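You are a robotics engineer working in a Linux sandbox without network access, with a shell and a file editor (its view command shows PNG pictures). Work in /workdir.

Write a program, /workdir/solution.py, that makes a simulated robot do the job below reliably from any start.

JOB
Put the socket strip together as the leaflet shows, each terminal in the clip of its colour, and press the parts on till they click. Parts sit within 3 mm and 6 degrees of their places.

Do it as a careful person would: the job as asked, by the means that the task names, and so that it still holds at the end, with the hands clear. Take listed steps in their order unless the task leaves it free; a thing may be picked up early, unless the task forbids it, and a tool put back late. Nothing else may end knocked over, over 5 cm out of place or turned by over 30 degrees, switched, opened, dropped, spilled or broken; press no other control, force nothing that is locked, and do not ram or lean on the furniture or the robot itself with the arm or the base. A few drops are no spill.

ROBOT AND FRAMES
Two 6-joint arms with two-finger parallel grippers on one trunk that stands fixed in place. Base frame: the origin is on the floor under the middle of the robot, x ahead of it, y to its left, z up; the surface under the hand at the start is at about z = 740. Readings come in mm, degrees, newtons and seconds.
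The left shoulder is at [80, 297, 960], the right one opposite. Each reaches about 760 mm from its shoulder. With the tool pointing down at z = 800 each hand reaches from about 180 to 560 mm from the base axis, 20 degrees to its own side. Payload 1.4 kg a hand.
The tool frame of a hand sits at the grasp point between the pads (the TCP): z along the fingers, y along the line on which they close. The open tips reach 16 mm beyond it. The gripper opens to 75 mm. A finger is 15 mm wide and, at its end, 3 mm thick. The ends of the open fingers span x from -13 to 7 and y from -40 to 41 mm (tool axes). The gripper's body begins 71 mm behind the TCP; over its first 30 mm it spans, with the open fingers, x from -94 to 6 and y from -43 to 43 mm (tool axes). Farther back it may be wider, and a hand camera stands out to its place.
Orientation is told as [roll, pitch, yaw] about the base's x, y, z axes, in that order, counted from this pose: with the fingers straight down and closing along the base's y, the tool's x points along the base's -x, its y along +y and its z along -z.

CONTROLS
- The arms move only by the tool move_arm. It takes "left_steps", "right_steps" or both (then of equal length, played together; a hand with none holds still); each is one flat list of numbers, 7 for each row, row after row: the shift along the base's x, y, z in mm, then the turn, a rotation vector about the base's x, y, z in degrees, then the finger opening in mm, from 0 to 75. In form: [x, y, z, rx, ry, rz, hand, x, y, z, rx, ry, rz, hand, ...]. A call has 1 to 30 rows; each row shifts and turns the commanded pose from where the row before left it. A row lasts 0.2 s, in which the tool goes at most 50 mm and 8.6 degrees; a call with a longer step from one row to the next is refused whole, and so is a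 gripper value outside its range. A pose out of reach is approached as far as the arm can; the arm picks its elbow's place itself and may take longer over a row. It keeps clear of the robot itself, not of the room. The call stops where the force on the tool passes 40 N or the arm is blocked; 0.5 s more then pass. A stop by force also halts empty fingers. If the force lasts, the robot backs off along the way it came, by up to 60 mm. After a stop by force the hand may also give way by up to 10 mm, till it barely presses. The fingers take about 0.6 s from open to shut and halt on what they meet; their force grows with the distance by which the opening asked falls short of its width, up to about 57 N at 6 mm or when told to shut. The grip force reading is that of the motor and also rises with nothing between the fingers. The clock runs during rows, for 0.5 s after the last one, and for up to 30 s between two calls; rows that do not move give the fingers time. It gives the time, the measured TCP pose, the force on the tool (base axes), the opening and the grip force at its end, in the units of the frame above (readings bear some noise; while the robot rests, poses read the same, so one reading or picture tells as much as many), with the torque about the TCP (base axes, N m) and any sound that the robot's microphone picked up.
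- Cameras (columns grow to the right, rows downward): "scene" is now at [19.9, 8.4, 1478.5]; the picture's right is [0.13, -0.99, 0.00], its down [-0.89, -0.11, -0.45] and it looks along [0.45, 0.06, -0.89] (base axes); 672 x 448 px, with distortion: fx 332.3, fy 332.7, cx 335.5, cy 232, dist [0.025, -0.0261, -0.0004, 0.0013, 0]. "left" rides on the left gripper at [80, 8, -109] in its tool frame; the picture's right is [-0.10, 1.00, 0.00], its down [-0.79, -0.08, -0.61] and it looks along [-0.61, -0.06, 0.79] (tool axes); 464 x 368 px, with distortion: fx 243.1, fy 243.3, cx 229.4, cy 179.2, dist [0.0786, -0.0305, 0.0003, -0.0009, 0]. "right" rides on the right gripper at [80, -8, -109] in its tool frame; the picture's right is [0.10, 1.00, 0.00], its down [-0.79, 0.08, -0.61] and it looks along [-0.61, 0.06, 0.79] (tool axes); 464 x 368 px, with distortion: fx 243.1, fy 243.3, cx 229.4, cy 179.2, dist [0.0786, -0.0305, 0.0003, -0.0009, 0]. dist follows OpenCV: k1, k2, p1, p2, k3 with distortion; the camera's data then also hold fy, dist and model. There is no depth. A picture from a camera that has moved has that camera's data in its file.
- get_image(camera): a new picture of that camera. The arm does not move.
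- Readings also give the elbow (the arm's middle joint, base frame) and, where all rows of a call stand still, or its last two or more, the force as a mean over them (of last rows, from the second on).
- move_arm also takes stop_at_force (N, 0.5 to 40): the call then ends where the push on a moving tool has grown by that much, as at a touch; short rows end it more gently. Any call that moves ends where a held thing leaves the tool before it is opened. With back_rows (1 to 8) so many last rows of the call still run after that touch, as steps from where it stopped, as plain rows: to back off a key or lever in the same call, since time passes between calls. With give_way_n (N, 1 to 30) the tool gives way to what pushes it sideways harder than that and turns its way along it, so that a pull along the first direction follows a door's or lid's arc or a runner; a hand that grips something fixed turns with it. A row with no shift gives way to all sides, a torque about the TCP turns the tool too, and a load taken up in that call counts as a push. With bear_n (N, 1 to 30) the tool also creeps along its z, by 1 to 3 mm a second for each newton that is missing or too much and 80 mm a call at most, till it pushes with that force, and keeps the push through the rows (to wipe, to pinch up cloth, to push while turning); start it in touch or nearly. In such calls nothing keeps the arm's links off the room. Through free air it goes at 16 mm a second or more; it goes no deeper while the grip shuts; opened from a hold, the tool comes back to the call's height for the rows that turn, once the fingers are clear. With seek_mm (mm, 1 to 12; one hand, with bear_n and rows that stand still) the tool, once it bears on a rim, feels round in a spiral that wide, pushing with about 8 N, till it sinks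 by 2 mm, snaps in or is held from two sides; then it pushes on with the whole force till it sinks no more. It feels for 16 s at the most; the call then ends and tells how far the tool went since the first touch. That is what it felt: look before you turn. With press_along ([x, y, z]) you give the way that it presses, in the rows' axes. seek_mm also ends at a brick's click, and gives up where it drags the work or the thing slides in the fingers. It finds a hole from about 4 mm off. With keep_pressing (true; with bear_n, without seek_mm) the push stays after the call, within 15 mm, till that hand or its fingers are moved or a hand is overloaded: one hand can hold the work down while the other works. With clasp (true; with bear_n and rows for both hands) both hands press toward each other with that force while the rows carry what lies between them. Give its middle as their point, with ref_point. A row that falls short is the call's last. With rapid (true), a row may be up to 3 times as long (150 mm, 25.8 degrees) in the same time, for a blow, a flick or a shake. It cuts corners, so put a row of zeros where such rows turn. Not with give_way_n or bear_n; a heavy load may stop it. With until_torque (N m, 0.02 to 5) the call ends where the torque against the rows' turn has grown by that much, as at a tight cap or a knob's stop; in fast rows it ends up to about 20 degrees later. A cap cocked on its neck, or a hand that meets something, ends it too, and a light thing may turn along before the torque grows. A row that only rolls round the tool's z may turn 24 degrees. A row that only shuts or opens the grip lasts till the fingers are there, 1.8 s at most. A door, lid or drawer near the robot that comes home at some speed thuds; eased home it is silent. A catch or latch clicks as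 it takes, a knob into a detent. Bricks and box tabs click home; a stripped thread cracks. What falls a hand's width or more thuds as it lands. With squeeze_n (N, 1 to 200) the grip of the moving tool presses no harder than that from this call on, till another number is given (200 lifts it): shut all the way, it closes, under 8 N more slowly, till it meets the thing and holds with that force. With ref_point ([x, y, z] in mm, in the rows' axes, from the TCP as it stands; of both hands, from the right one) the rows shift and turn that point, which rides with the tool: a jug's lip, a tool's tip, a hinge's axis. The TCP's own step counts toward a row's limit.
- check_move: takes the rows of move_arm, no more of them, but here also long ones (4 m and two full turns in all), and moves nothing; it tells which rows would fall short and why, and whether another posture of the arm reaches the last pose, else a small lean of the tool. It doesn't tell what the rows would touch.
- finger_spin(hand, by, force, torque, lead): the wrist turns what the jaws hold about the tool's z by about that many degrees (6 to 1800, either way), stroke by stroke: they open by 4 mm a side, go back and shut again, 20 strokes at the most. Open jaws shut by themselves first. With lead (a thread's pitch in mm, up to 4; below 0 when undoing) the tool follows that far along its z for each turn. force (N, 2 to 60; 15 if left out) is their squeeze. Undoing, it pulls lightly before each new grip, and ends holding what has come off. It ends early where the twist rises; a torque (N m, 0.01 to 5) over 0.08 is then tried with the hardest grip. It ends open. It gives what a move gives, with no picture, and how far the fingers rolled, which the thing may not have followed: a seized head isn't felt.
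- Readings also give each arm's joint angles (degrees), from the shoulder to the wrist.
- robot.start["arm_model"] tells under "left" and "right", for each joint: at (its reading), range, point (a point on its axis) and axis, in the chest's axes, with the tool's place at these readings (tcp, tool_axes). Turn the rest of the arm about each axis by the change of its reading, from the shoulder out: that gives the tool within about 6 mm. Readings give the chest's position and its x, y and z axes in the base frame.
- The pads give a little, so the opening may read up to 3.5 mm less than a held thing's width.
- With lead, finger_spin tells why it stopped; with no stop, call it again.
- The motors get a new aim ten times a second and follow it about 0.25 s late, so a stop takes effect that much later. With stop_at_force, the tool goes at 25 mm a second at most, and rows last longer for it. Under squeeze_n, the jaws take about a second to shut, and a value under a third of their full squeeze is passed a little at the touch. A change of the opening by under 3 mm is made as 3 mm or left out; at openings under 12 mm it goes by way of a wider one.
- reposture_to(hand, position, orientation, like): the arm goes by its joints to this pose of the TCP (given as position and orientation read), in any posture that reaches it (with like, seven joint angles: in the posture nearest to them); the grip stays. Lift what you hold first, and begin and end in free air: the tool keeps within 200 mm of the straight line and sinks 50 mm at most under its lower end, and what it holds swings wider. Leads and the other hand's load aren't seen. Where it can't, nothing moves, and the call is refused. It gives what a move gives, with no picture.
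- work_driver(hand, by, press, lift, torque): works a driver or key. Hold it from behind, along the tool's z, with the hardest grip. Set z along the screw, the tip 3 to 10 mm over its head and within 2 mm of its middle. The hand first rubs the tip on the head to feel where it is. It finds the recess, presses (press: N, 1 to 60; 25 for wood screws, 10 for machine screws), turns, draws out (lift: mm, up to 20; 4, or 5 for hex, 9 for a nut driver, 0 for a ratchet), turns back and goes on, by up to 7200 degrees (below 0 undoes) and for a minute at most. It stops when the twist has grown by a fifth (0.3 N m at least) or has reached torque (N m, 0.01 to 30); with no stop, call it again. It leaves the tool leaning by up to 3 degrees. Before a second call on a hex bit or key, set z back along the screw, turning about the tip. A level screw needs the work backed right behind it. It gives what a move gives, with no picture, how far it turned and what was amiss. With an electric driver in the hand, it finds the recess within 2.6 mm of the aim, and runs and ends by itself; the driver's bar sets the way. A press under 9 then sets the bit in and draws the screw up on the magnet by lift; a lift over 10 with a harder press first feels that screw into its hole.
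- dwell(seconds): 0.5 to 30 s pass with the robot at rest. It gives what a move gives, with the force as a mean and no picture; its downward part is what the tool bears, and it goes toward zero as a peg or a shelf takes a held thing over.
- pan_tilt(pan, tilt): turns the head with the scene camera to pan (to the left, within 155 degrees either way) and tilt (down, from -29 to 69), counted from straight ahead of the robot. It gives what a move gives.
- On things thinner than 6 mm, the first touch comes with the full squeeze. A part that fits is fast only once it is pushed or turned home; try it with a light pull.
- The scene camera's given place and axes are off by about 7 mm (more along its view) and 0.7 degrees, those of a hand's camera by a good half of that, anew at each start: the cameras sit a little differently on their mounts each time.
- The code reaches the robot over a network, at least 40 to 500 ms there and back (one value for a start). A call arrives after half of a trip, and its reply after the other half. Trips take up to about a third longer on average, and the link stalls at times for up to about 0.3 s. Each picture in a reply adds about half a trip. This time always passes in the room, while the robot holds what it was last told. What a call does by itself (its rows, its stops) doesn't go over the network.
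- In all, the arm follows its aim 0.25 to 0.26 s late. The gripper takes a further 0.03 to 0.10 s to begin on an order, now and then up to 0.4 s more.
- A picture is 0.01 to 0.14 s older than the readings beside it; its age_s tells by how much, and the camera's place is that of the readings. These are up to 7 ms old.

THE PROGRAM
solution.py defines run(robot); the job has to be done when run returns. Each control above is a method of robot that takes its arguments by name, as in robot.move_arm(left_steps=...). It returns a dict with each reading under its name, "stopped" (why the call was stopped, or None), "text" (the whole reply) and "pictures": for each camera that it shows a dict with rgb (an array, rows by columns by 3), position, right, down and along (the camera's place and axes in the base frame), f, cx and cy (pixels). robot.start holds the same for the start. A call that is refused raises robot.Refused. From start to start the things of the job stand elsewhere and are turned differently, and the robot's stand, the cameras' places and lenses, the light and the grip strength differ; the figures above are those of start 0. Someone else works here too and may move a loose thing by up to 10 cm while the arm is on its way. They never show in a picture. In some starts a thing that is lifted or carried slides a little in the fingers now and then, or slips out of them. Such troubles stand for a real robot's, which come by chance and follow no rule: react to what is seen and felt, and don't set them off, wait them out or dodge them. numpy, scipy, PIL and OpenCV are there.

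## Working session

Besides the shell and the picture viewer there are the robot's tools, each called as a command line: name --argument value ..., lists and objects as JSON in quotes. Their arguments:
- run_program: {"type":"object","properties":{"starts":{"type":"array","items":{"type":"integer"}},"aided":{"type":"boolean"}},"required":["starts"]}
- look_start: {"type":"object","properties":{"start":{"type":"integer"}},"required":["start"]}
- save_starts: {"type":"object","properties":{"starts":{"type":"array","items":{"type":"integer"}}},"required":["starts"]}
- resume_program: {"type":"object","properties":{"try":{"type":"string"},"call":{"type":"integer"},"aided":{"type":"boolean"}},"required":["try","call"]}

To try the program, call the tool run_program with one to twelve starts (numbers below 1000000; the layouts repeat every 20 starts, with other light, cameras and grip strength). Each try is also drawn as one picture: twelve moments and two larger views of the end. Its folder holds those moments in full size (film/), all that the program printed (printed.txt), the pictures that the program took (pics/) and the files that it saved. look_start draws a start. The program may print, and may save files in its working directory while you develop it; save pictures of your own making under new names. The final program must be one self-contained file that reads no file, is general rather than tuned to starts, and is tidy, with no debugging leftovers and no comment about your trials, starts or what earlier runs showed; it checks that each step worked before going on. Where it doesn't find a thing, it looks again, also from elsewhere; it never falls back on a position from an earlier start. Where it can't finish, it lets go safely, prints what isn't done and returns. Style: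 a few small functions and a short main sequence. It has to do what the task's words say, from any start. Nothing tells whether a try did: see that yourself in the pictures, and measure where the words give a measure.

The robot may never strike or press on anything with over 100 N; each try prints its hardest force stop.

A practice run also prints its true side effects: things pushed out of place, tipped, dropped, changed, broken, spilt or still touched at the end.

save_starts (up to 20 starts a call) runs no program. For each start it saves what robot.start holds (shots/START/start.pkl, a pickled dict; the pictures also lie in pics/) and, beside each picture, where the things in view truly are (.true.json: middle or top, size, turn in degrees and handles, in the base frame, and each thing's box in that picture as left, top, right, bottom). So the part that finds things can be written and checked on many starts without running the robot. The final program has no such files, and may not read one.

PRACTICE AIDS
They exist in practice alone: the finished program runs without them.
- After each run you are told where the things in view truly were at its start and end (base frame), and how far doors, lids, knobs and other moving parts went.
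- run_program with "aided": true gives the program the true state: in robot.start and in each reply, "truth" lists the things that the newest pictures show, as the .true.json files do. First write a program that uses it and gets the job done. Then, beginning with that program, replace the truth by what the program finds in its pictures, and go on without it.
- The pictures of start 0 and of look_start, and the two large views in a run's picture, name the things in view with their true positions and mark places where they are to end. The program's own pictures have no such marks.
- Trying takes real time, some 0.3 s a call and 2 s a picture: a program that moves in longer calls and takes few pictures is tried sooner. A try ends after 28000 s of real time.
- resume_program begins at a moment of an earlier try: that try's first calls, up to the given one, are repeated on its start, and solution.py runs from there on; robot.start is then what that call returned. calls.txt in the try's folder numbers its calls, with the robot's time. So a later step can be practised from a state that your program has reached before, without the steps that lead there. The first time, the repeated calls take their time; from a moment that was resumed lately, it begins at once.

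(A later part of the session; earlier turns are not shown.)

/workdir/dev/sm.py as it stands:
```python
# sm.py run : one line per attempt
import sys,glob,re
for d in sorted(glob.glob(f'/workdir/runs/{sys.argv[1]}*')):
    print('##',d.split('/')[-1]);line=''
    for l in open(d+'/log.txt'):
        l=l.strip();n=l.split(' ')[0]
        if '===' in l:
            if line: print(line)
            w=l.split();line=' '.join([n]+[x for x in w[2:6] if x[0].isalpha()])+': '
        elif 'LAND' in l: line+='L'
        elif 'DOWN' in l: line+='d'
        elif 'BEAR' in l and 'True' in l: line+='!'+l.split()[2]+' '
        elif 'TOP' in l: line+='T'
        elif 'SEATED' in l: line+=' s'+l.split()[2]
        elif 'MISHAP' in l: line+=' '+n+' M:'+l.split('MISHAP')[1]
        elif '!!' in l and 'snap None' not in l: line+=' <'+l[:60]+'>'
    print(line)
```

run_program --starts '[10,13,15,16,17,19,20,21,25,29,31,34]' --aided true

```text
start 10: the program ran to its end; ended at 852 s after 411 calls; force stops 0; side effects: none; picture: runs/030_start10/film.png
truly, at the start (base frame, mm): socket housing middle [432.0, 169.0, 759.0], turned -79.0 degrees; cable grommet middle [380.0, 483.0, 756.0], turned -88.0 degrees; cable grommet middle [382.0, 393.0, 756.0], turned -88.0 degrees; brown terminal middle [313.0, 366.0, 752.0], turned -88.0 degrees; green terminal middle [309.0, 506.0, 752.0], turned -88.0 degrees; blue terminal middle [311.0, 436.0, 752.0], turned -88.0 degrees; carrier frame middle [486.0, 440.0, 751.0], turned -88.0 degrees; socket module middle [385.0, -64.0, 759.0], turned -93.0 degrees; socket module middle [376.0, -224.0, 759.0], turned -93.0 degrees; switch module middle [380.0, -144.0, 757.0], turned -93.0 degrees; switch rocker middle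 [303.0, -99.0, 750.0], turned -93.0 degrees; switch rocker middle [298.0, -179.0, 750.0], turned -93.0 degrees; cover frame middle [475.0, -149.0, 750.0], turned -93.0 degrees; green module tray middle [400.0, -145.0, 746.0], turned -93.0 degrees; green terminal tray middle [411.0, 438.0, 746.0], turned -88.0 degrees; socket leaflet middle [680.0, 160.0, 873.0], turned -90.0 degrees
truly, at the end (base frame, mm): socket housing middle [360.0, 84.0, 759.0], turned -91.0 degrees; cable grommet middle [357.0, -10.0, 766.0], turned -91.0 degrees; carrier frame middle [360.0, 84.0, 779.0], turned -91.0 degrees; socket module middle [361.0, 138.0, 785.0], turned -91.0 degrees; socket module middle [358.0, 30.0, 785.0], turned -92.0 degrees; switch rocker middle [359.0, 72.0, 797.0], turned -92.0 degrees; switch rocker middle [360.0, 96.0, 797.0], turned -92.0 degrees; cover frame middle [360.0, 84.0, 792.0], turned -91.0 degrees; green terminal tray middle [411.0, 438.0, 746.0], turned -88.0 degrees; spray rose middle [540.0, -455.0, 754.0], turned -90.0 degrees; swirl ring middle [540.0, -530.0, 754.0], turned -90.0 degrees; new cartridge middle [535.0, -610.0, 764.0], turned -90.0 degrees; green module tray middle [400.0, -145.0, 746.0], turned -93.0 degrees; white parts tray middle [600.0, -530.0, 746.0], turned -90.0 degrees
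rocker: the rocker is not where it was
the socket strip is together

start 13: the program ran to its end; ended at 1254 s after 612 calls; force stops 0; side effects: none; picture: runs/030_start13/film.png
truly, at the start (base frame, mm): socket housing middle [366.0, 173.0, 759.0], turned -127.0 degrees; cable grommet middle [378.0, 517.0, 756.0], turned -89.0 degrees; cable grommet middle [379.0, 427.0, 756.0], turned -89.0 degrees; brown terminal middle [310.0, 401.0, 752.0], turned -89.0 degrees; green terminal middle [307.0, 541.0, 752.0], turned -89.0 degrees; blue terminal middle [309.0, 471.0, 752.0], turned -89.0 degrees; carrier frame middle [484.0, 473.0, 751.0], turned -89.0 degrees; socket module middle [391.0, -68.0, 759.0], turned -89.0 degrees; socket module middle [394.0, -228.0, 759.0], turned -89.0 degrees; switch module middle [393.0, -148.0, 757.0], turned -89.0 degrees; switch rocker middle [312.0, -110.0, 750.0], turned -89.0 degrees; switch rocker middle [313.0, -190.0, 750.0], turned -89.0 degrees; cover frame middle [488.0, -147.0, 750.0], turned -89.0 degrees; green module tray middle [413.0, -148.0, 746.0], turned -89.0 degrees; green terminal tray middle [409.0, 472.0, 746.0], turned -89.0 degrees; socket leaflet middle [680.0, 160.0, 873.0], turned -90.0 degrees
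truly, at the end (base frame, mm): socket housing middle [371.0, 89.0, 759.0], turned -86.0 degrees; carrier frame middle [371.0, 89.0, 779.0], turned 94.0 degrees; socket module middle [368.0, 143.0, 785.0], turned -86.0 degrees; socket module middle [375.0, 35.0, 785.0], turned -87.0 degrees; switch module middle [371.0, 89.0, 784.0], turned -86.0 degrees; switch rocker middle [371.0, 101.0, 797.0], turned -87.0 degrees; switch rocker middle [372.0, 77.0, 797.0], turned -87.0 degrees; cover frame middle [371.0, 89.0, 792.0], turned -86.0 degrees; green terminal tray middle [409.0, 472.0, 746.0], turned -89.0 degrees; spray rose middle [540.0, -455.0, 754.0], turned -90.0 degrees; swirl ring middle [540.0, -530.0, 754.0], turned -90.0 degrees; new cartridge middle [535.0, -610.0, 764.0], turned -90.0 degrees; white parts tray middle [600.0, -530.0, 746.0], turned -90.0 degrees; green module tray middle [413.0, -150.0, 746.0], turned -89.0 degrees
the socket strip is together

start 15: the program ran to its end; ended at 824 s after 457 calls; force stops 0; side effects: none; picture: runs/030_start15/film.png
truly, at the start (base frame, mm): socket housing middle [472.0, 41.0, 759.0], turned -61.0 degrees; cable grommet middle [447.0, 388.0, 756.0], turned -88.0 degrees; cable grommet middle [450.0, 298.0, 756.0], turned -88.0 degrees; brown terminal middle [382.0, 270.0, 752.0], turned -88.0 degrees; green terminal middle [376.0, 410.0, 752.0], turned -88.0 degrees; blue terminal middle [379.0, 340.0, 752.0], turned -88.0 degrees; carrier frame middle [562.0, 340.0, 751.0], turned 79.0 degrees; socket module middle [457.0, -148.0, 759.0], turned -87.0 degrees; socket module middle [466.0, -308.0, 759.0], turned -87.0 degrees; switch module middle [462.0, -228.0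, 757.0], turned -87.0 degrees; switch rocker middle [380.0, -192.0, 750.0], turned -87.0 degrees; switch rocker middle [384.0, -272.0, 750.0], turned -87.0 degrees; cover frame middle [556.0, -223.0, 750.0], turned -87.0 degrees; green terminal tray middle [479.0, 345.0, 746.0], turned -88.0 degrees; green module tray middle [482.0, -227.0, 746.0], turned -87.0 degrees; spray rose middle [640.0, -555.0, 754.0], turned -90.0 degrees
truly, at the end (base frame, mm): socket housing middle [403.0, -2.0, 759.0], turned -91.0 degrees; cable grommet middle [402.0, -96.0, 766.0], turned -91.0 degrees; brown terminal middle [404.0, 48.0, 753.0], turned -90.0 degrees; green terminal middle [403.0, -2.0, 753.0], turned -91.0 degrees; blue terminal middle [402.0, -52.0, 753.0], turned -92.0 degrees; carrier frame middle [403.0, -2.0, 779.0], turned -91.0 degrees; socket module middle [402.0, -56.0, 785.0], turned -91.0 degrees; socket module middle [404.0, 52.0, 785.0], turned -91.0 degrees; switch module middle [403.0, -2.0, 784.0], turned -91.0 degrees; switch rocker middle [403.0, 10.0, 797.0], turned -92.0 degrees; switch rocker middle [403.0, -14.0, 797.0], turned -92.0 degrees; cover frame middle [403.0, -2.0, 792.0], turned -91.0 degrees; green terminal tray middle [479.0, 344.0, 746.0], turned -88.0 degrees; green module tray middle [482.0, -228.0, 746.0], turned -87.0 degrees; spray rose middle [640.0, -555.0, 754.0], turned -90.0 degrees
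the socket strip is together

start 16: the program ran to its end; ended at 836 s after 433 calls; force stops 0; side effects: none; picture: runs/030_start16/film.png
truly, at the start (base frame, mm): socket housing middle [372.0, 61.0, 759.0], turned -96.0 degrees; cable grommet middle [343.0, 363.0, 756.0], turned -85.0 degrees; cable grommet middle [350.0, 273.0, 756.0], turned -85.0 degrees; brown terminal middle [283.0, 242.0, 752.0], turned -85.0 degrees; green terminal middle [271.0, 382.0, 752.0], turned -85.0 degrees; blue terminal middle [277.0, 312.0, 752.0], turned -85.0 degrees; carrier frame middle [451.0, 327.0, 751.0], turned -85.0 degrees; socket module middle [389.0, -132.0, 759.0], turned -93.0 degrees; socket module middle [380.0, -291.0, 759.0], turned -93.0 degrees; switch module middle [384.0, -211.0, 757.0], turned -93.0 degrees; switch rocker middle [306.0, -167.0, 750.0], turned -93.0 degrees; switch rocker middle [302.0, -247.0, 750.0], turned -93.0 degrees; cover frame middle [479.0, -217.0, 750.0], turned -93.0 degrees; green terminal tray middle [376.0, 321.0, 746.0], turned -85.0 degrees; green module tray middle [404.0, -212.0, 746.0], turned -93.0 degrees; socket leaflet middle [680.0, 46.0, 873.0], turned -90.0 degrees
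truly, at the end (base frame, mm): socket housing middle [386.0, 45.0, 759.0], turned -96.0 degrees; cable grommet middle [377.0, -48.0, 766.0], turned -96.0 degrees; brown terminal middle [391.0, 95.0, 753.0], turned -95.0 degrees; green terminal middle [386.0, 45.0, 753.0], turned -96.0 degrees; blue terminal middle [381.0, -5.0, 753.0], turned -97.0 degrees; carrier frame middle [386.0, 45.0, 779.0], turned -96.0 degrees; socket module middle [381.0, -9.0, 785.0], turned -96.0 degrees; socket module middle [392.0, 99.0, 785.0], turned -95.0 degrees; switch module middle [386.0, 45.0, 784.0], turned -96.0 degrees; switch rocker middle [385.0, 33.0, 797.0], turned -97.0 degrees; switch rocker middle [387.0, 57.0, 797.0], turned -96.0 degrees; cover frame middle [386.0, 45.0, 792.0], turned -96.0 degrees; green terminal tray middle [376.0, 320.0, 746.0], turned -85.0 degrees; green module tray middle [404.0, -212.0, 746.0], turned -93.0 degrees; spray rose middle [540.0, -555.0, 754.0], turned -90.0 degrees; swirl ring middle [540.0, -630.0, 754.0], turned -90.0 degrees
grommet: the grommet is not where it was
carrier: it slipped out of the fingers
carrier: it slipped out of the fingers
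the socket strip is together

start 17: the program ran to its end; ended at 327 s after 153 calls; force stops 0; side effects: strip grommet1 is still touched; picture: runs/030_start17/film.png
truly, at the start (base frame, mm): socket housing middle [412.0, 53.0, 759.0], turned -74.0 degrees; cable grommet middle [403.0, 392.0, 756.0], turned -100.0 degrees; cable grommet middle [387.0, 303.0, 756.0], turned -100.0 degrees; brown terminal middle [314.0, 290.0, 752.0], turned -100.0 degrees; green terminal middle [338.0, 428.0, 752.0], turned -100.0 degrees; blue terminal middle [326.0, 359.0, 752.0], turned -100.0 degrees; carrier frame middle [498.0, 329.0, 751.0], turned -100.0 degrees; socket module middle [437.0, -133.0, 759.0], turned -95.0 degrees; socket module middle [422.0, -293.0, 759.0], turned -95.0 degrees; switch module middle [429.0, -213.0, 757.0], turned -95.0 degrees; switch rocker middle [353.0, -166.0, 750.0], turned -95.0 degrees; switch rocker middle [346.0, -246.0, 750.0], turned -95.0 degrees; cover frame middle [524.0, -222.0, 750.0], turned -95.0 degrees; green terminal tray middle [424.0, 342.0, 746.0], turned -100.0 degrees; green module tray middle [449.0, -215.0, 746.0], turned -95.0 degrees; socket leaflet middle [730.0, 163.0, 873.0], turned -92.0 degrees
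truly, at the end (base frame, mm): socket housing middle [427.0, 44.0, 759.0], turned -74.0 degrees; cable grommet middle [451.0, -46.0, 786.0], turned -74.0 degrees; brown terminal middle [413.0, 92.0, 753.0], turned -74.0 degrees; green terminal middle [427.0, 44.0, 753.0], turned 105.0 degrees; blue terminal middle [441.0, -4.0, 753.0], turned 105.0 degrees; carrier frame middle [498.0, 329.0, 751.0], turned -100.0 degrees; socket module middle [437.0, -133.0, 759.0], turned -95.0 degrees; socket module middle [422.0, -293.0, 759.0], turned -95.0 degrees; switch module middle [429.0, -213.0, 757.0], turned -95.0 degrees; switch rocker middle [353.0, -166.0, 750.0], turned -95.0 degrees; switch rocker middle [346.0, -246.0, 750.0], turned -95.0 degrees; cover frame middle [524.0, -222.0, 750.0], turned -95.0 degrees; green module tray middle [449.0, -215.0, 746.0], turned -95.0 degrees; socket leaflet middle [730.0, 163.0, 873.0], turned -92.0 degrees; green terminal tray middle [424.0, 342.0, 746.0], turned -100.0 degrees; spray rose middle [590.0, -555.0, 754.0], turned -90.0 degrees
grommet: it is out of reach
grommet: it is out of reach
grommet: it is out of reach
grommet: it is out of reach
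grommet: it is out of reach
grommet: it is out of reach
not done: grommet, carrier, socket, socket, switch, rocker, rocker, cover

start 19: the program ran to its end; ended at 1053 s after 556 calls; force stops 0; side effects: none; picture: runs/030_start19/film.png
truly, at the start (base frame, mm): socket housing middle [436.0, 167.0, 759.0], turned -114.0 degrees; cable grommet middle [396.0, 521.0, 756.0], turned -93.0 degrees; cable grommet middle [391.0, 431.0, 756.0], turned -93.0 degrees; brown terminal middle [319.0, 411.0, 752.0], turned -93.0 degrees; green terminal middle [327.0, 550.0, 752.0], turned -93.0 degrees; blue terminal middle [323.0, 480.0, 752.0], turned -93.0 degrees; carrier frame middle [498.0, 470.0, 751.0], turned -93.0 degrees; socket module middle [415.0, -59.0, 759.0], turned -96.0 degrees; socket module middle [399.0, -218.0, 759.0], turned -96.0 degrees; switch module middle [407.0, -138.0, 757.0], turned -96.0 degrees; switch rocker middle [332.0, -90.0, 750.0], turned -96.0 degrees; switch rocker middle [323.0, -170.0, 750.0], turned -96.0 degrees; cover frame middle [501.0, -148.0, 750.0], turned -96.0 degrees; green module tray middle [427.0, -140.0, 746.0], turned -96.0 degrees; green terminal tray middle [423.0, 475.0, 746.0], turned -93.0 degrees
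truly, at the end (base frame, mm): socket housing middle [376.0, 88.0, 759.0], turned -100.0 degrees; cable grommet middle [359.0, -5.0, 766.0], turned -100.0 degrees; carrier frame middle [376.0, 88.0, 779.0], turned -100.0 degrees; socket module middle [385.0, 141.0, 785.0], turned -100.0 degrees; socket module middle [366.0, 35.0, 785.0], turned -101.0 degrees; switch module middle [376.0, 88.0, 784.0], turned -100.0 degrees; switch rocker middle [378.0, 100.0, 797.0], turned -100.0 degrees; switch rocker middle [374.0, 76.0, 797.0], turned -101.0 degrees; cover frame middle [376.0, 88.0, 792.0], turned -100.0 degrees; green terminal tray middle [423.0, 475.0, 746.0], turned -93.0 degrees; spray rose middle [590.0, -455.0, 754.0], turned -90.0 degrees; swirl ring middle [590.0, -530.0, 754.0], turned -90.0 degrees; new cartridge middle [585.0, -610.0, 764.0], turned -90.0 degrees; green module tray middle [427.0, -146.0, 746.0], turned -95.0 degrees
carrier: the carrier is not where it was
the socket strip is together

start 20: the program ran to its end; ended at 1016 s after 521 calls; force stops 0; side effects: none; picture: runs/030_start20/film.png
truly, at the start (base frame, mm): socket housing middle [400.0, 121.0, 759.0], turned -65.0 degrees; cable grommet middle [358.0, 449.0, 756.0], turned -80.0 degrees; cable grommet middle [374.0, 360.0, 756.0], turned -80.0 degrees; brown terminal middle [309.0, 323.0, 752.0], turned -80.0 degrees; green terminal middle [285.0, 461.0, 752.0], turned -80.0 degrees; blue terminal middle [297.0, 392.0, 752.0], turned -80.0 degrees; carrier frame middle [469.0, 423.0, 751.0], turned -80.0 degrees; socket module middle [376.0, -86.0, 759.0], turned -93.0 degrees; socket module middle [367.0, -245.0, 759.0], turned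 -93.0 degrees; switch module middle [371.0, -166.0, 757.0], turned -93.0 degrees; switch rocker middle [294.0, -121.0, 750.0], turned -93.0 degrees; switch rocker middle [289.0, -201.0, 750.0], turned -93.0 degrees; cover frame middle [466.0, -171.0, 750.0], turned -93.0 degrees; green module tray middle [391.0, -167.0, 746.0], turned -93.0 degrees; green terminal tray middle [395.0, 410.0, 746.0], turned -80.0 degrees; socket leaflet middle [680.0, 110.0, 873.0], turned -90.0 degrees
truly, at the end (base frame, mm): socket housing middle [385.0, 70.0, 759.0], turned -95.0 degrees; cable grommet middle [378.0, -24.0, 766.0], turned -95.0 degrees; carrier frame middle [385.0, 70.0, 779.0], turned -94.0 degrees; socket module middle [381.0, 16.0, 785.0], turned -95.0 degrees; socket module middle [389.0, 124.0, 785.0], turned -94.0 degrees; switch module middle [385.0, 70.0, 784.0], turned -95.0 degrees; switch rocker middle [386.0, 82.0, 797.0], turned -93.0 degrees; switch rocker middle [384.0, 58.0, 797.0], turned -96.0 degrees; cover frame middle [385.0, 70.0, 792.0], turned -95.0 degrees; green terminal tray middle [395.0, 410.0, 746.0], turned -80.0 degrees; spray rose middle [540.0, -505.0, 754.0], turned -90.0 degrees; swirl ring middle [540.0, -580.0, 754.0], turned -90.0 degrees; green module tray middle [391.0, -169.0, 746.0], turned -93.0 degrees; new cartridge middle [535.0, -660.0, 764.0], turned -90.0 degrees; white parts tray middle [600.0, -580.0, 746.0], turned -90.0 degrees
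the socket strip is together

start 21: the program ran to its end; ended at 944 s after 477 calls; force stops 0; side effects: none; picture: runs/030_start21/film.png
truly, at the start (base frame, mm): socket housing middle [428.0, 191.0, 759.0], turned -81.0 degrees; cable grommet middle [402.0, 503.0, 756.0], turned -81.0 degrees; cable grommet middle [416.0, 414.0, 756.0], turned -81.0 degrees; brown terminal middle [351.0, 378.0, 752.0], turned -81.0 degrees; green terminal middle [329.0, 516.0, 752.0], turned -81.0 degrees; blue terminal middle [340.0, 447.0, 752.0], turned -81.0 degrees; carrier frame middle [513.0, 475.0, 751.0], turned -81.0 degrees; socket module middle [414.0, -25.0, 759.0], turned -84.0 degrees; socket module middle [431.0, -184.0, 759.0], turned -84.0 degrees; switch module middle [423.0, -105.0, 757.0], turned -84.0 degrees; switch rocker middle [339.0, -74.0, 750.0], turned -84.0 degrees; switch rocker middle [348.0, -153.0, 750.0], turned -84.0 degrees; cover frame middle [517.0, -94.0, 750.0], turned -84.0 degrees; green module tray middle [443.0, -103.0, 746.0], turned -84.0 degrees; green terminal tray middle [439.0, 463.0, 746.0], turned -81.0 degrees; socket leaflet middle [725.0, 189.0, 873.0], turned -89.0 degrees
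truly, at the end (base frame, mm): socket housing middle [340.0, 136.0, 759.0], turned -88.0 degrees; carrier frame middle [340.0, 136.0, 779.0], turned -88.0 degrees; socket module middle [338.0, 190.0, 785.0], turned -88.0 degrees; socket module middle [341.0, 82.0, 785.0], turned -89.0 degrees; switch rocker middle [340.0, 148.0, 797.0], turned -87.0 degrees; switch rocker middle [340.0, 124.0, 797.0], turned -88.0 degrees; cover frame middle [340.0, 136.0, 792.0], turned -88.0 degrees; green terminal tray middle [439.0, 463.0, 746.0], turned -81.0 degrees; spray rose middle [590.0, -455.0, 754.0], turned -90.0 degrees; swirl ring middle [590.0, -530.0, 754.0], turned -90.0 degrees; new cartridge middle [585.0, -610.0, 764.0], turned -90.0 degrees
the socket strip is together

start 25: the program ran to its end; ended at 817 s after 435 calls; force stops 0; side effects: none; picture: runs/030_start25/film.png
truly, at the start (base frame, mm): socket housing middle [431.0, -7.0, 759.0], turned -76.0 degrees; cable grommet middle [417.0, 375.0, 756.0], turned -89.0 degrees; cable grommet middle [419.0, 285.0, 756.0], turned -89.0 degrees; brown terminal middle [350.0, 259.0, 752.0], turned -89.0 degrees; green terminal middle [346.0, 399.0, 752.0], turned -89.0 degrees; blue terminal middle [348.0, 329.0, 752.0], turned -89.0 degrees; carrier frame middle [523.0, 333.0, 751.0], turned -89.0 degrees; socket module middle [394.0, -215.0, 759.0], turned -76.0 degrees; socket module middle [433.0, -371.0, 759.0], turned -76.0 degrees; switch module middle [413.0, -293.0, 757.0], turned -76.0 degrees; switch rocker middle [326.0, -274.0, 750.0], turned -76.0 degrees; switch rocker middle [345.0, -351.0, 750.0], turned -76.0 degrees; cover frame middle [505.0, -270.0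, 750.0], turned -76.0 degrees; green module tray middle [432.0, -288.0, 746.0], turned -76.0 degrees; green terminal tray middle [448.0, 331.0, 746.0], turned -89.0 degrees; socket leaflet middle [724.0, 83.0, 873.0], turned -90.0 degrees
truly, at the end (base frame, mm): socket housing middle [365.0, -13.0, 759.0], turned -90.0 degrees; cable grommet middle [365.0, -107.0, 766.0], turned -90.0 degrees; brown terminal middle [366.0, 37.0, 753.0], turned -90.0 degrees; green terminal middle [365.0, -13.0, 753.0], turned -91.0 degrees; blue terminal middle [365.0, -63.0, 753.0], turned -92.0 degrees; carrier frame middle [365.0, -13.0, 779.0], turned -90.0 degrees; socket module middle [366.0, 41.0, 785.0], turned -90.0 degrees; socket module middle [365.0, -67.0, 785.0], turned 90.0 degrees; switch module middle [365.0, -13.0, 784.0], turned -90.0 degrees; switch rocker middle [365.0, -1.0, 797.0], turned -90.0 degrees; switch rocker middle [365.0, -25.0, 797.0], turned 90.0 degrees; cover frame middle [365.0, -13.0, 792.0], turned -90.0 degrees; green terminal tray middle [448.0, 331.0, 746.0], turned -89.0 degrees; green module tray middle [432.0, -288.0, 746.0], turned -76.0 degrees; spray rose middle [590.0, -605.0, 754.0], turned -90.0 degrees; swirl ring middle [590.0, -680.0, 754.0], turned -90.0 degrees
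the socket strip is together

start 29: the program ran to its end; ended at 955 s after 463 calls; force stops 0; side effects: none; picture: runs/030_start29/film.png
truly, at the start (base frame, mm): socket housing middle [441.0, 126.0, 759.0], turned -91.0 degrees; cable grommet middle [324.0, 429.0, 756.0], turned -88.0 degrees; cable grommet middle [327.0, 339.0, 756.0], turned -88.0 degrees; brown terminal middle [259.0, 311.0, 752.0], turned -88.0 degrees; green terminal middle [253.0, 451.0, 752.0], turned -88.0 degrees; blue terminal middle [256.0, 381.0, 752.0], turned -88.0 degrees; carrier frame middle [452.0, 373.0, 751.0], turned -76.0 degrees; socket module middle [365.0, -67.0, 759.0], turned -92.0 degrees; socket module middle [358.0, -227.0, 759.0], turned -92.0 degrees; switch module middle [361.0, -147.0, 757.0], turned -92.0 degrees; switch rocker middle [283.0, -104.0, 750.0], turned -92.0 degrees; switch rocker middle [280.0, -184.0, 750.0], turned -92.0 degrees; cover frame middle [456.0, -151.0, 750.0], turned -92.0 degrees; green module tray middle [381.0, -148.0, 746.0], turned -92.0 degrees; green terminal tray middle [356.0, 385.0, 746.0], turned -88.0 degrees; socket leaflet middle [674.0, 104.0, 873.0], turned -83.0 degrees
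truly, at the end (base frame, mm): socket housing middle [374.0, 78.0, 759.0], turned -92.0 degrees; cable grommet middle [371.0, -16.0, 766.0], turned -92.0 degrees; carrier frame middle [374.0, 78.0, 779.0], turned -92.0 degrees; socket module middle [376.0, 132.0, 785.0], turned -92.0 degrees; socket module middle [372.0, 24.0, 785.0], turned -93.0 degrees; switch module middle [374.0, 78.0, 784.0], turned -92.0 degrees; switch rocker middle [374.0, 90.0, 797.0], turned -92.0 degrees; switch rocker middle [373.0, 66.0, 797.0], turned -94.0 degrees; cover frame middle [374.0, 78.0, 792.0], turned -92.0 degrees; green terminal tray middle [356.0, 385.0, 746.0], turned -88.0 degrees; spray rose middle [540.0, -505.0, 754.0], turned -90.0 degrees; swirl ring middle [540.0, -580.0, 754.0], turned -90.0 degrees; new cartridge middle [535.0, -660.0, 764.0], turned -90.0 degrees; green module tray middle [382.0, -150.0, 746.0], turned -92.0 degrees; white parts tray middle [600.0, -580.0, 746.0], turned -90.0 degrees
grommet: the grommet is not where it was
the socket strip is together

start 31: the program ran to its end; ended at 1164 s after 592 calls; force stops 0; side effects: strip cover is still touched; picture: runs/030_start31/film.png
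truly, at the start (base frame, mm): socket housing middle [528.0, 155.0, 759.0], turned -99.0 degrees; cable grommet middle [498.0, 475.0, 756.0], turned -76.0 degrees; cable grommet middle [519.0, 387.0, 756.0], turned -76.0 degrees; brown terminal middle [458.0, 346.0, 752.0], turned -76.0 degrees; green terminal middle [424.0, 482.0, 752.0], turned -76.0 degrees; blue terminal middle [441.0, 414.0, 752.0], turned -76.0 degrees; carrier frame middle [611.0, 456.0, 751.0], turned -76.0 degrees; socket module middle [540.0, -28.0, 759.0], turned -89.0 degrees; socket module middle [543.0, -187.0, 759.0], turned -89.0 degrees; switch module middle [542.0, -107.0, 757.0], turned -89.0 degrees; switch rocker middle [461.0, -69.0, 750.0], turned -89.0 degrees; switch rocker middle [463.0, -149.0, 750.0], turned -89.0 degrees; cover frame middle [616.0, -97.0, 750.0], turned -88.0 degrees; green terminal tray middle [538.0, 438.0, 746.0], turned -76.0 degrees; spray rose middle [690.0, -455.0, 754.0], turned -90.0 degrees
truly, at the end (base frame, mm): socket housing middle [543.0, 140.0, 759.0], turned -97.0 degrees; cable grommet middle [532.0, 47.0, 766.0], turned -97.0 degrees; carrier frame middle [543.0, 140.0, 779.0], turned -97.0 degrees; socket module middle [550.0, 194.0, 785.0], turned -97.0 degrees; socket module middle [536.0, 87.0, 785.0], turned -97.0 degrees; switch module middle [543.0, 140.0, 784.0], turned -97.0 degrees; switch rocker middle [545.0, 152.0, 797.0], turned -97.0 degrees; switch rocker middle [542.0, 128.0, 797.0], turned -97.0 degrees; cover frame middle [550.0, 144.0, 810.0], turned -97.0 degrees; socket leaflet middle [830.0, 160.0, 873.0], turned -90.0 degrees; green module tray middle [562.0, -107.0, 746.0], turned -89.0 degrees; green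 terminal tray middle [538.0, 438.0, 746.0], turned -76.0 degrees
cover: the housing is not where it was
cover: it is out of reach
cover: it is out of reach
cover: it is out of reach
cover: it is out of reach
cover: it is out of reach
not done: cover

start 34: the program ran to its end; ended at 903 s after 476 calls; force stops 0; side effects: none; picture: runs/030_start34/film.png
truly, at the start (base frame, mm): socket housing middle [360.0, 55.0, 759.0], turned -93.0 degrees; cable grommet middle [381.0, 377.0, 756.0], turned -89.0 degrees; cable grommet middle [383.0, 287.0, 756.0], turned -89.0 degrees; brown terminal middle [314.0, 261.0, 752.0], turned -89.0 degrees; green terminal middle [311.0, 401.0, 752.0], turned -89.0 degrees; blue terminal middle [312.0, 331.0, 752.0], turned -89.0 degrees; carrier frame middle [487.0, 334.0, 751.0], turned -89.0 degrees; socket module middle [362.0, -115.0, 759.0], turned -92.0 degrees; socket module middle [356.0, -275.0, 759.0], turned -92.0 degrees; switch module middle [359.0, -195.0, 757.0], turned -92.0 degrees; switch rocker middle [281.0, -152.0, 750.0], turned -92.0 degrees; switch rocker middle [278.0, -231.0, 750.0], turned -92.0 degrees; cover frame middle [454.0, -198.0, 750.0], turned -92.0 degrees; green module tray middle [379.0, -195.0, 746.0], turned -92.0 degrees; green terminal tray middle [412.0, 333.0, 746.0], turned -89.0 degrees; socket leaflet middle [680.0, 60.0, 873.0], turned -90.0 degrees
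truly, at the end (base frame, mm): socket housing middle [388.0, 52.0, 759.0], turned -90.0 degrees; cable grommet middle [388.0, -43.0, 766.0], turned -90.0 degrees; brown terminal middle [388.0, 102.0, 753.0], turned -90.0 degrees; green terminal middle [388.0, 52.0, 753.0], turned 89.0 degrees; blue terminal middle [388.0, 2.0, 753.0], turned 89.0 degrees; carrier frame middle [388.0, 52.0, 779.0], turned -90.0 degrees; socket module middle [388.0, -2.0, 785.0], turned -90.0 degrees; socket module middle [387.0, 106.0, 785.0], turned -90.0 degrees; switch module middle [388.0, 52.0, 784.0], turned -90.0 degrees; switch rocker middle [388.0, 40.0, 797.0], turned -92.0 degrees; switch rocker middle [388.0, 64.0, 797.0], turned -90.0 degrees; cover frame middle [388.0, 52.0, 792.0], turned -90.0 degrees; green terminal tray middle [412.0, 333.0, 746.0], turned -89.0 degrees; spray rose middle [540.0, -555.0, 754.0], turned -90.0 degrees; green module tray middle [379.0, -195.0, 746.0], turned -92.0 degrees; swirl ring middle [540.0, -630.0, 754.0], turned -90.0 degrees
blue terminal: the blue terminal is not where it was
the socket strip is together
```

```bash
cd /workdir; python dev/sm.py 030 | sed 's/ fit / /; s/terminal //' | awk '/^##/{printf "\n%s ",$2;next} {if ($0 ~ /LLL|M:|<|dL|move/) printf "\n   %s",substr($0,1,210)}'; echo; grep -m1 "out of reach" -B14 runs/030_start17/log.txt | cut -c1-220;  grep -m1 "housing is not where" -B14 -A3 runs/030_start31/log.txt | cut -c1-220
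```

```text
030_start10 
   [4] move housing left: 
   [310] rocker left:  [316] M: rocker the rocker is not where it was
030_start13 
   [4] move housing left: 
   [85] blue left: LLLLd!15  s0.91
   [337] rocker left: LLLd!15  s0.75
   [433] cover right: LLLLLLLdLLLLLLLLd!15  s0.94
030_start15 
   [4] move housing left: 
   [29] brown left: LLLLLd!15  s0.90
030_start16 
   [128] grommet left:  [132] M: grommet the grommet is not where it was
   [176] carrier left:  <[184] !! None stopped in row 7 (left hand): the held thing l> <[184] !! resync [-0.23 -1.5   0.    0.34  0.63 -0.29]> [184] M: carrier it slipped out of the fingers
   [188] carrier left:  <[196] !! None stopped in row 7 (left hand): the held thing l> <[196] !! resync [-0.19 -1.21 -0.93  0.56 -0.51  0.55]> [196] M: carrier it slipped out of the fingers
030_start17 
   [137] grommet left:  [153] M: grommet it is out of reach [153] M: grommet it is out of reach [153] M: grommet it is out of reach [153] M: grommet it is out of reach [153] M: grommet it is out of reach [153] M: 
030_start19 
   [4] move housing left: 
   [183] carrier left:  [187] M: carrier the carrier is not where it was
   [334] rocker left: LLLLLLLLLLLLLd!15  s0.67
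030_start20 
   [4] move housing left: 
   [312] rocker left: LLLLd!15  s0.75
   [408] cover right: LLLLLLLLLd!25  s0.97
030_start21 
   [240] move socket right: 
   [360] rocker left: LLLLd!15  s0.86
   [421] move housing left: 
030_start25 
   [4] move housing left: 
030_start29 
   [4] move housing left: 
   [158] grommet left:  [162] M: grommet the grommet is not where it was
   [333] rocker left: LLLLd!15  s0.66
030_start31 
   [102] grommet left: LLLLLLd s0.85
   [217] move carrier left: 
   [267] move socket right: 
   [321] move socket right: 
   [342] socket left: LdLd!15  s0.97
   [404] move switch right: 
   [501] move rocker right: 
   [553] move cover right: 
   [568] cover left: L [592] M: cover the housing is not where it was [592] M: cover it is out of reach [592] M: cover it is out of reach [592] M: cover it is out of reach [592] M: cover it is out of reach [592] M
030_start34 
   [70] blue left:  [74] M: blue terminal the blue terminal is not where it was
   [364] cover right: LLLLLLLLLd!20  s0.97
[139]    fit 70 grommet [ 0.02 -0.02  0.04  0.03  0.01  0.21 -1.26  1.15 -5.87] score [0.9] [59.]
[139]    fit 71 grommet [ -0.06  -0.04   0.12   0.08   0.04   0.72  -0.49   2.68 -24.4 ] score [0.86] [59.]
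[139]    fit 72 grommet [-0.07 -0.01 -0.15 -0.04  0.01 -0.26 -0.13 -3.09  3.71] score [0.31] [60.]
[139]    fit 73 grommet [ 0.1  -0.01  0.03  0.01 -0.02 -0.27 -1.6   1.06 12.84] score [0.92] [60.]
[141]    fit 74 grommet [ 0.04  0.02 -0.03 -0.04  0.01 -0.08 -0.15 -0.21  0.16] score [0.93] [70.]
[143]    fit 75 grommet [ 0.05  0.04  0.02 -0.02  0.01  0.   -0.28  0.08 -0.13] score [0.88] [69.]
[143] grasp err [ 1.19  1.06  0.72  0.19 -0.16  0.07]
[144] closed 11.20 12.0
[147]    fit 76 housing [-0.    0.26  0.22 -0.62 -0.38  0.82  4.25  5.85  0.73 -0.29  0.07 -0.08 -0.02 -0.02  0.01] score [0.8  0.88] [297.  37.]
[149]    fit 77 housing [-0.18  0.09 -0.12 -0.1  -0.06 -0.03 -0.6  -2.25 -0.09 -0.02  0.01  0.   -0.01  0.01 -0.  ] score [0.8  0.89] [292.  37.]
[150] STAGE [ -2.81  -1.53   9.19  -0.04 -12.27]
[151] STAGE [ -4.17  -2.43   1.68   0.14 -11.78]
[152] STAGE [  1.31  -1.92   0.78   0.24 -11.42]
[153] STAGE [-0.52 -5.25 -8.16 10.35  0.45]
[153] MISHAP grommet it is out of reach
[577] closed 58.00 59.0
[580]    fit 256 housing [-0.02  0.1   0.01 -0.14 -0.11 -0.06  0.55  2.08 -0.23 -0.27  0.06  0.15 -0.05 -0.03  0.03] score [0.71 0.89] [200. 223.]
[582]    fit 257 housing [-0.    0.1   0.05  0.04 -0.01  0.01 -0.16 -1.55  0.04 -0.05 -0.02  0.04 -0.02  0.03  0.01] score [0.81 0.86] [201. 223.]
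[583] STAGE [-2.64 -4.39  4.88 -3.99 -3.15]
[584] STAGE [-2.94 -5.91  0.46 -3.66 -3.14]
[585] STAGE [ 1.1  -4.21  0.45 -4.   -2.59]
[586] STAGE [ 0.63  0.74 -1.86 -3.03 -2.66]
[587] STAGE [ 1.13  2.15 -2.25  0.7  -0.14]
[588] STAGE [ 0.88  2.24 -0.5  -0.4  -0.27]
[589]    fit 258 housing [-0.02 -0.04  0.05  0.1  -0.01  0.01  0.4   0.8  -0.11  0.    0.    0.04  0.01  0.04 -0.02] score [0.88 0.81] [129. 208.]
[589] LAND cover ('00d1.5', 1, 1, 0.9) [ 0.26  0.86 14.06  0.28 -0.22  0.36] [9.0, -2.7, 0.8]
[592]    fit 259 housing [-0.02 -0.13 -0.13  0.05 -0.04 -0.06  1.15  2.13  0.23  0.03 -0.01  0.01  0.   -0.01  0.  ] score [0.19 0.82] [145. 230.]
[592]    fit 260 housing [-0.02  0.54  0.71  0.16 -0.   -0.03  9.21  7.17  2.73  0.13 -0.01 -0.06 -0.02 -0.02  0.01] score [0.34 0.83] [169. 220.]
[592] WIDER (10, 4, 0.4) [0.19 0.82] [0.34 0.83]
[592] MISHAP cover the housing is not where it was
[592] MISHAP cover it is out of reach
[592] MISHAP cover it is out of reach
[592] MISHAP cover it is out of reach
```

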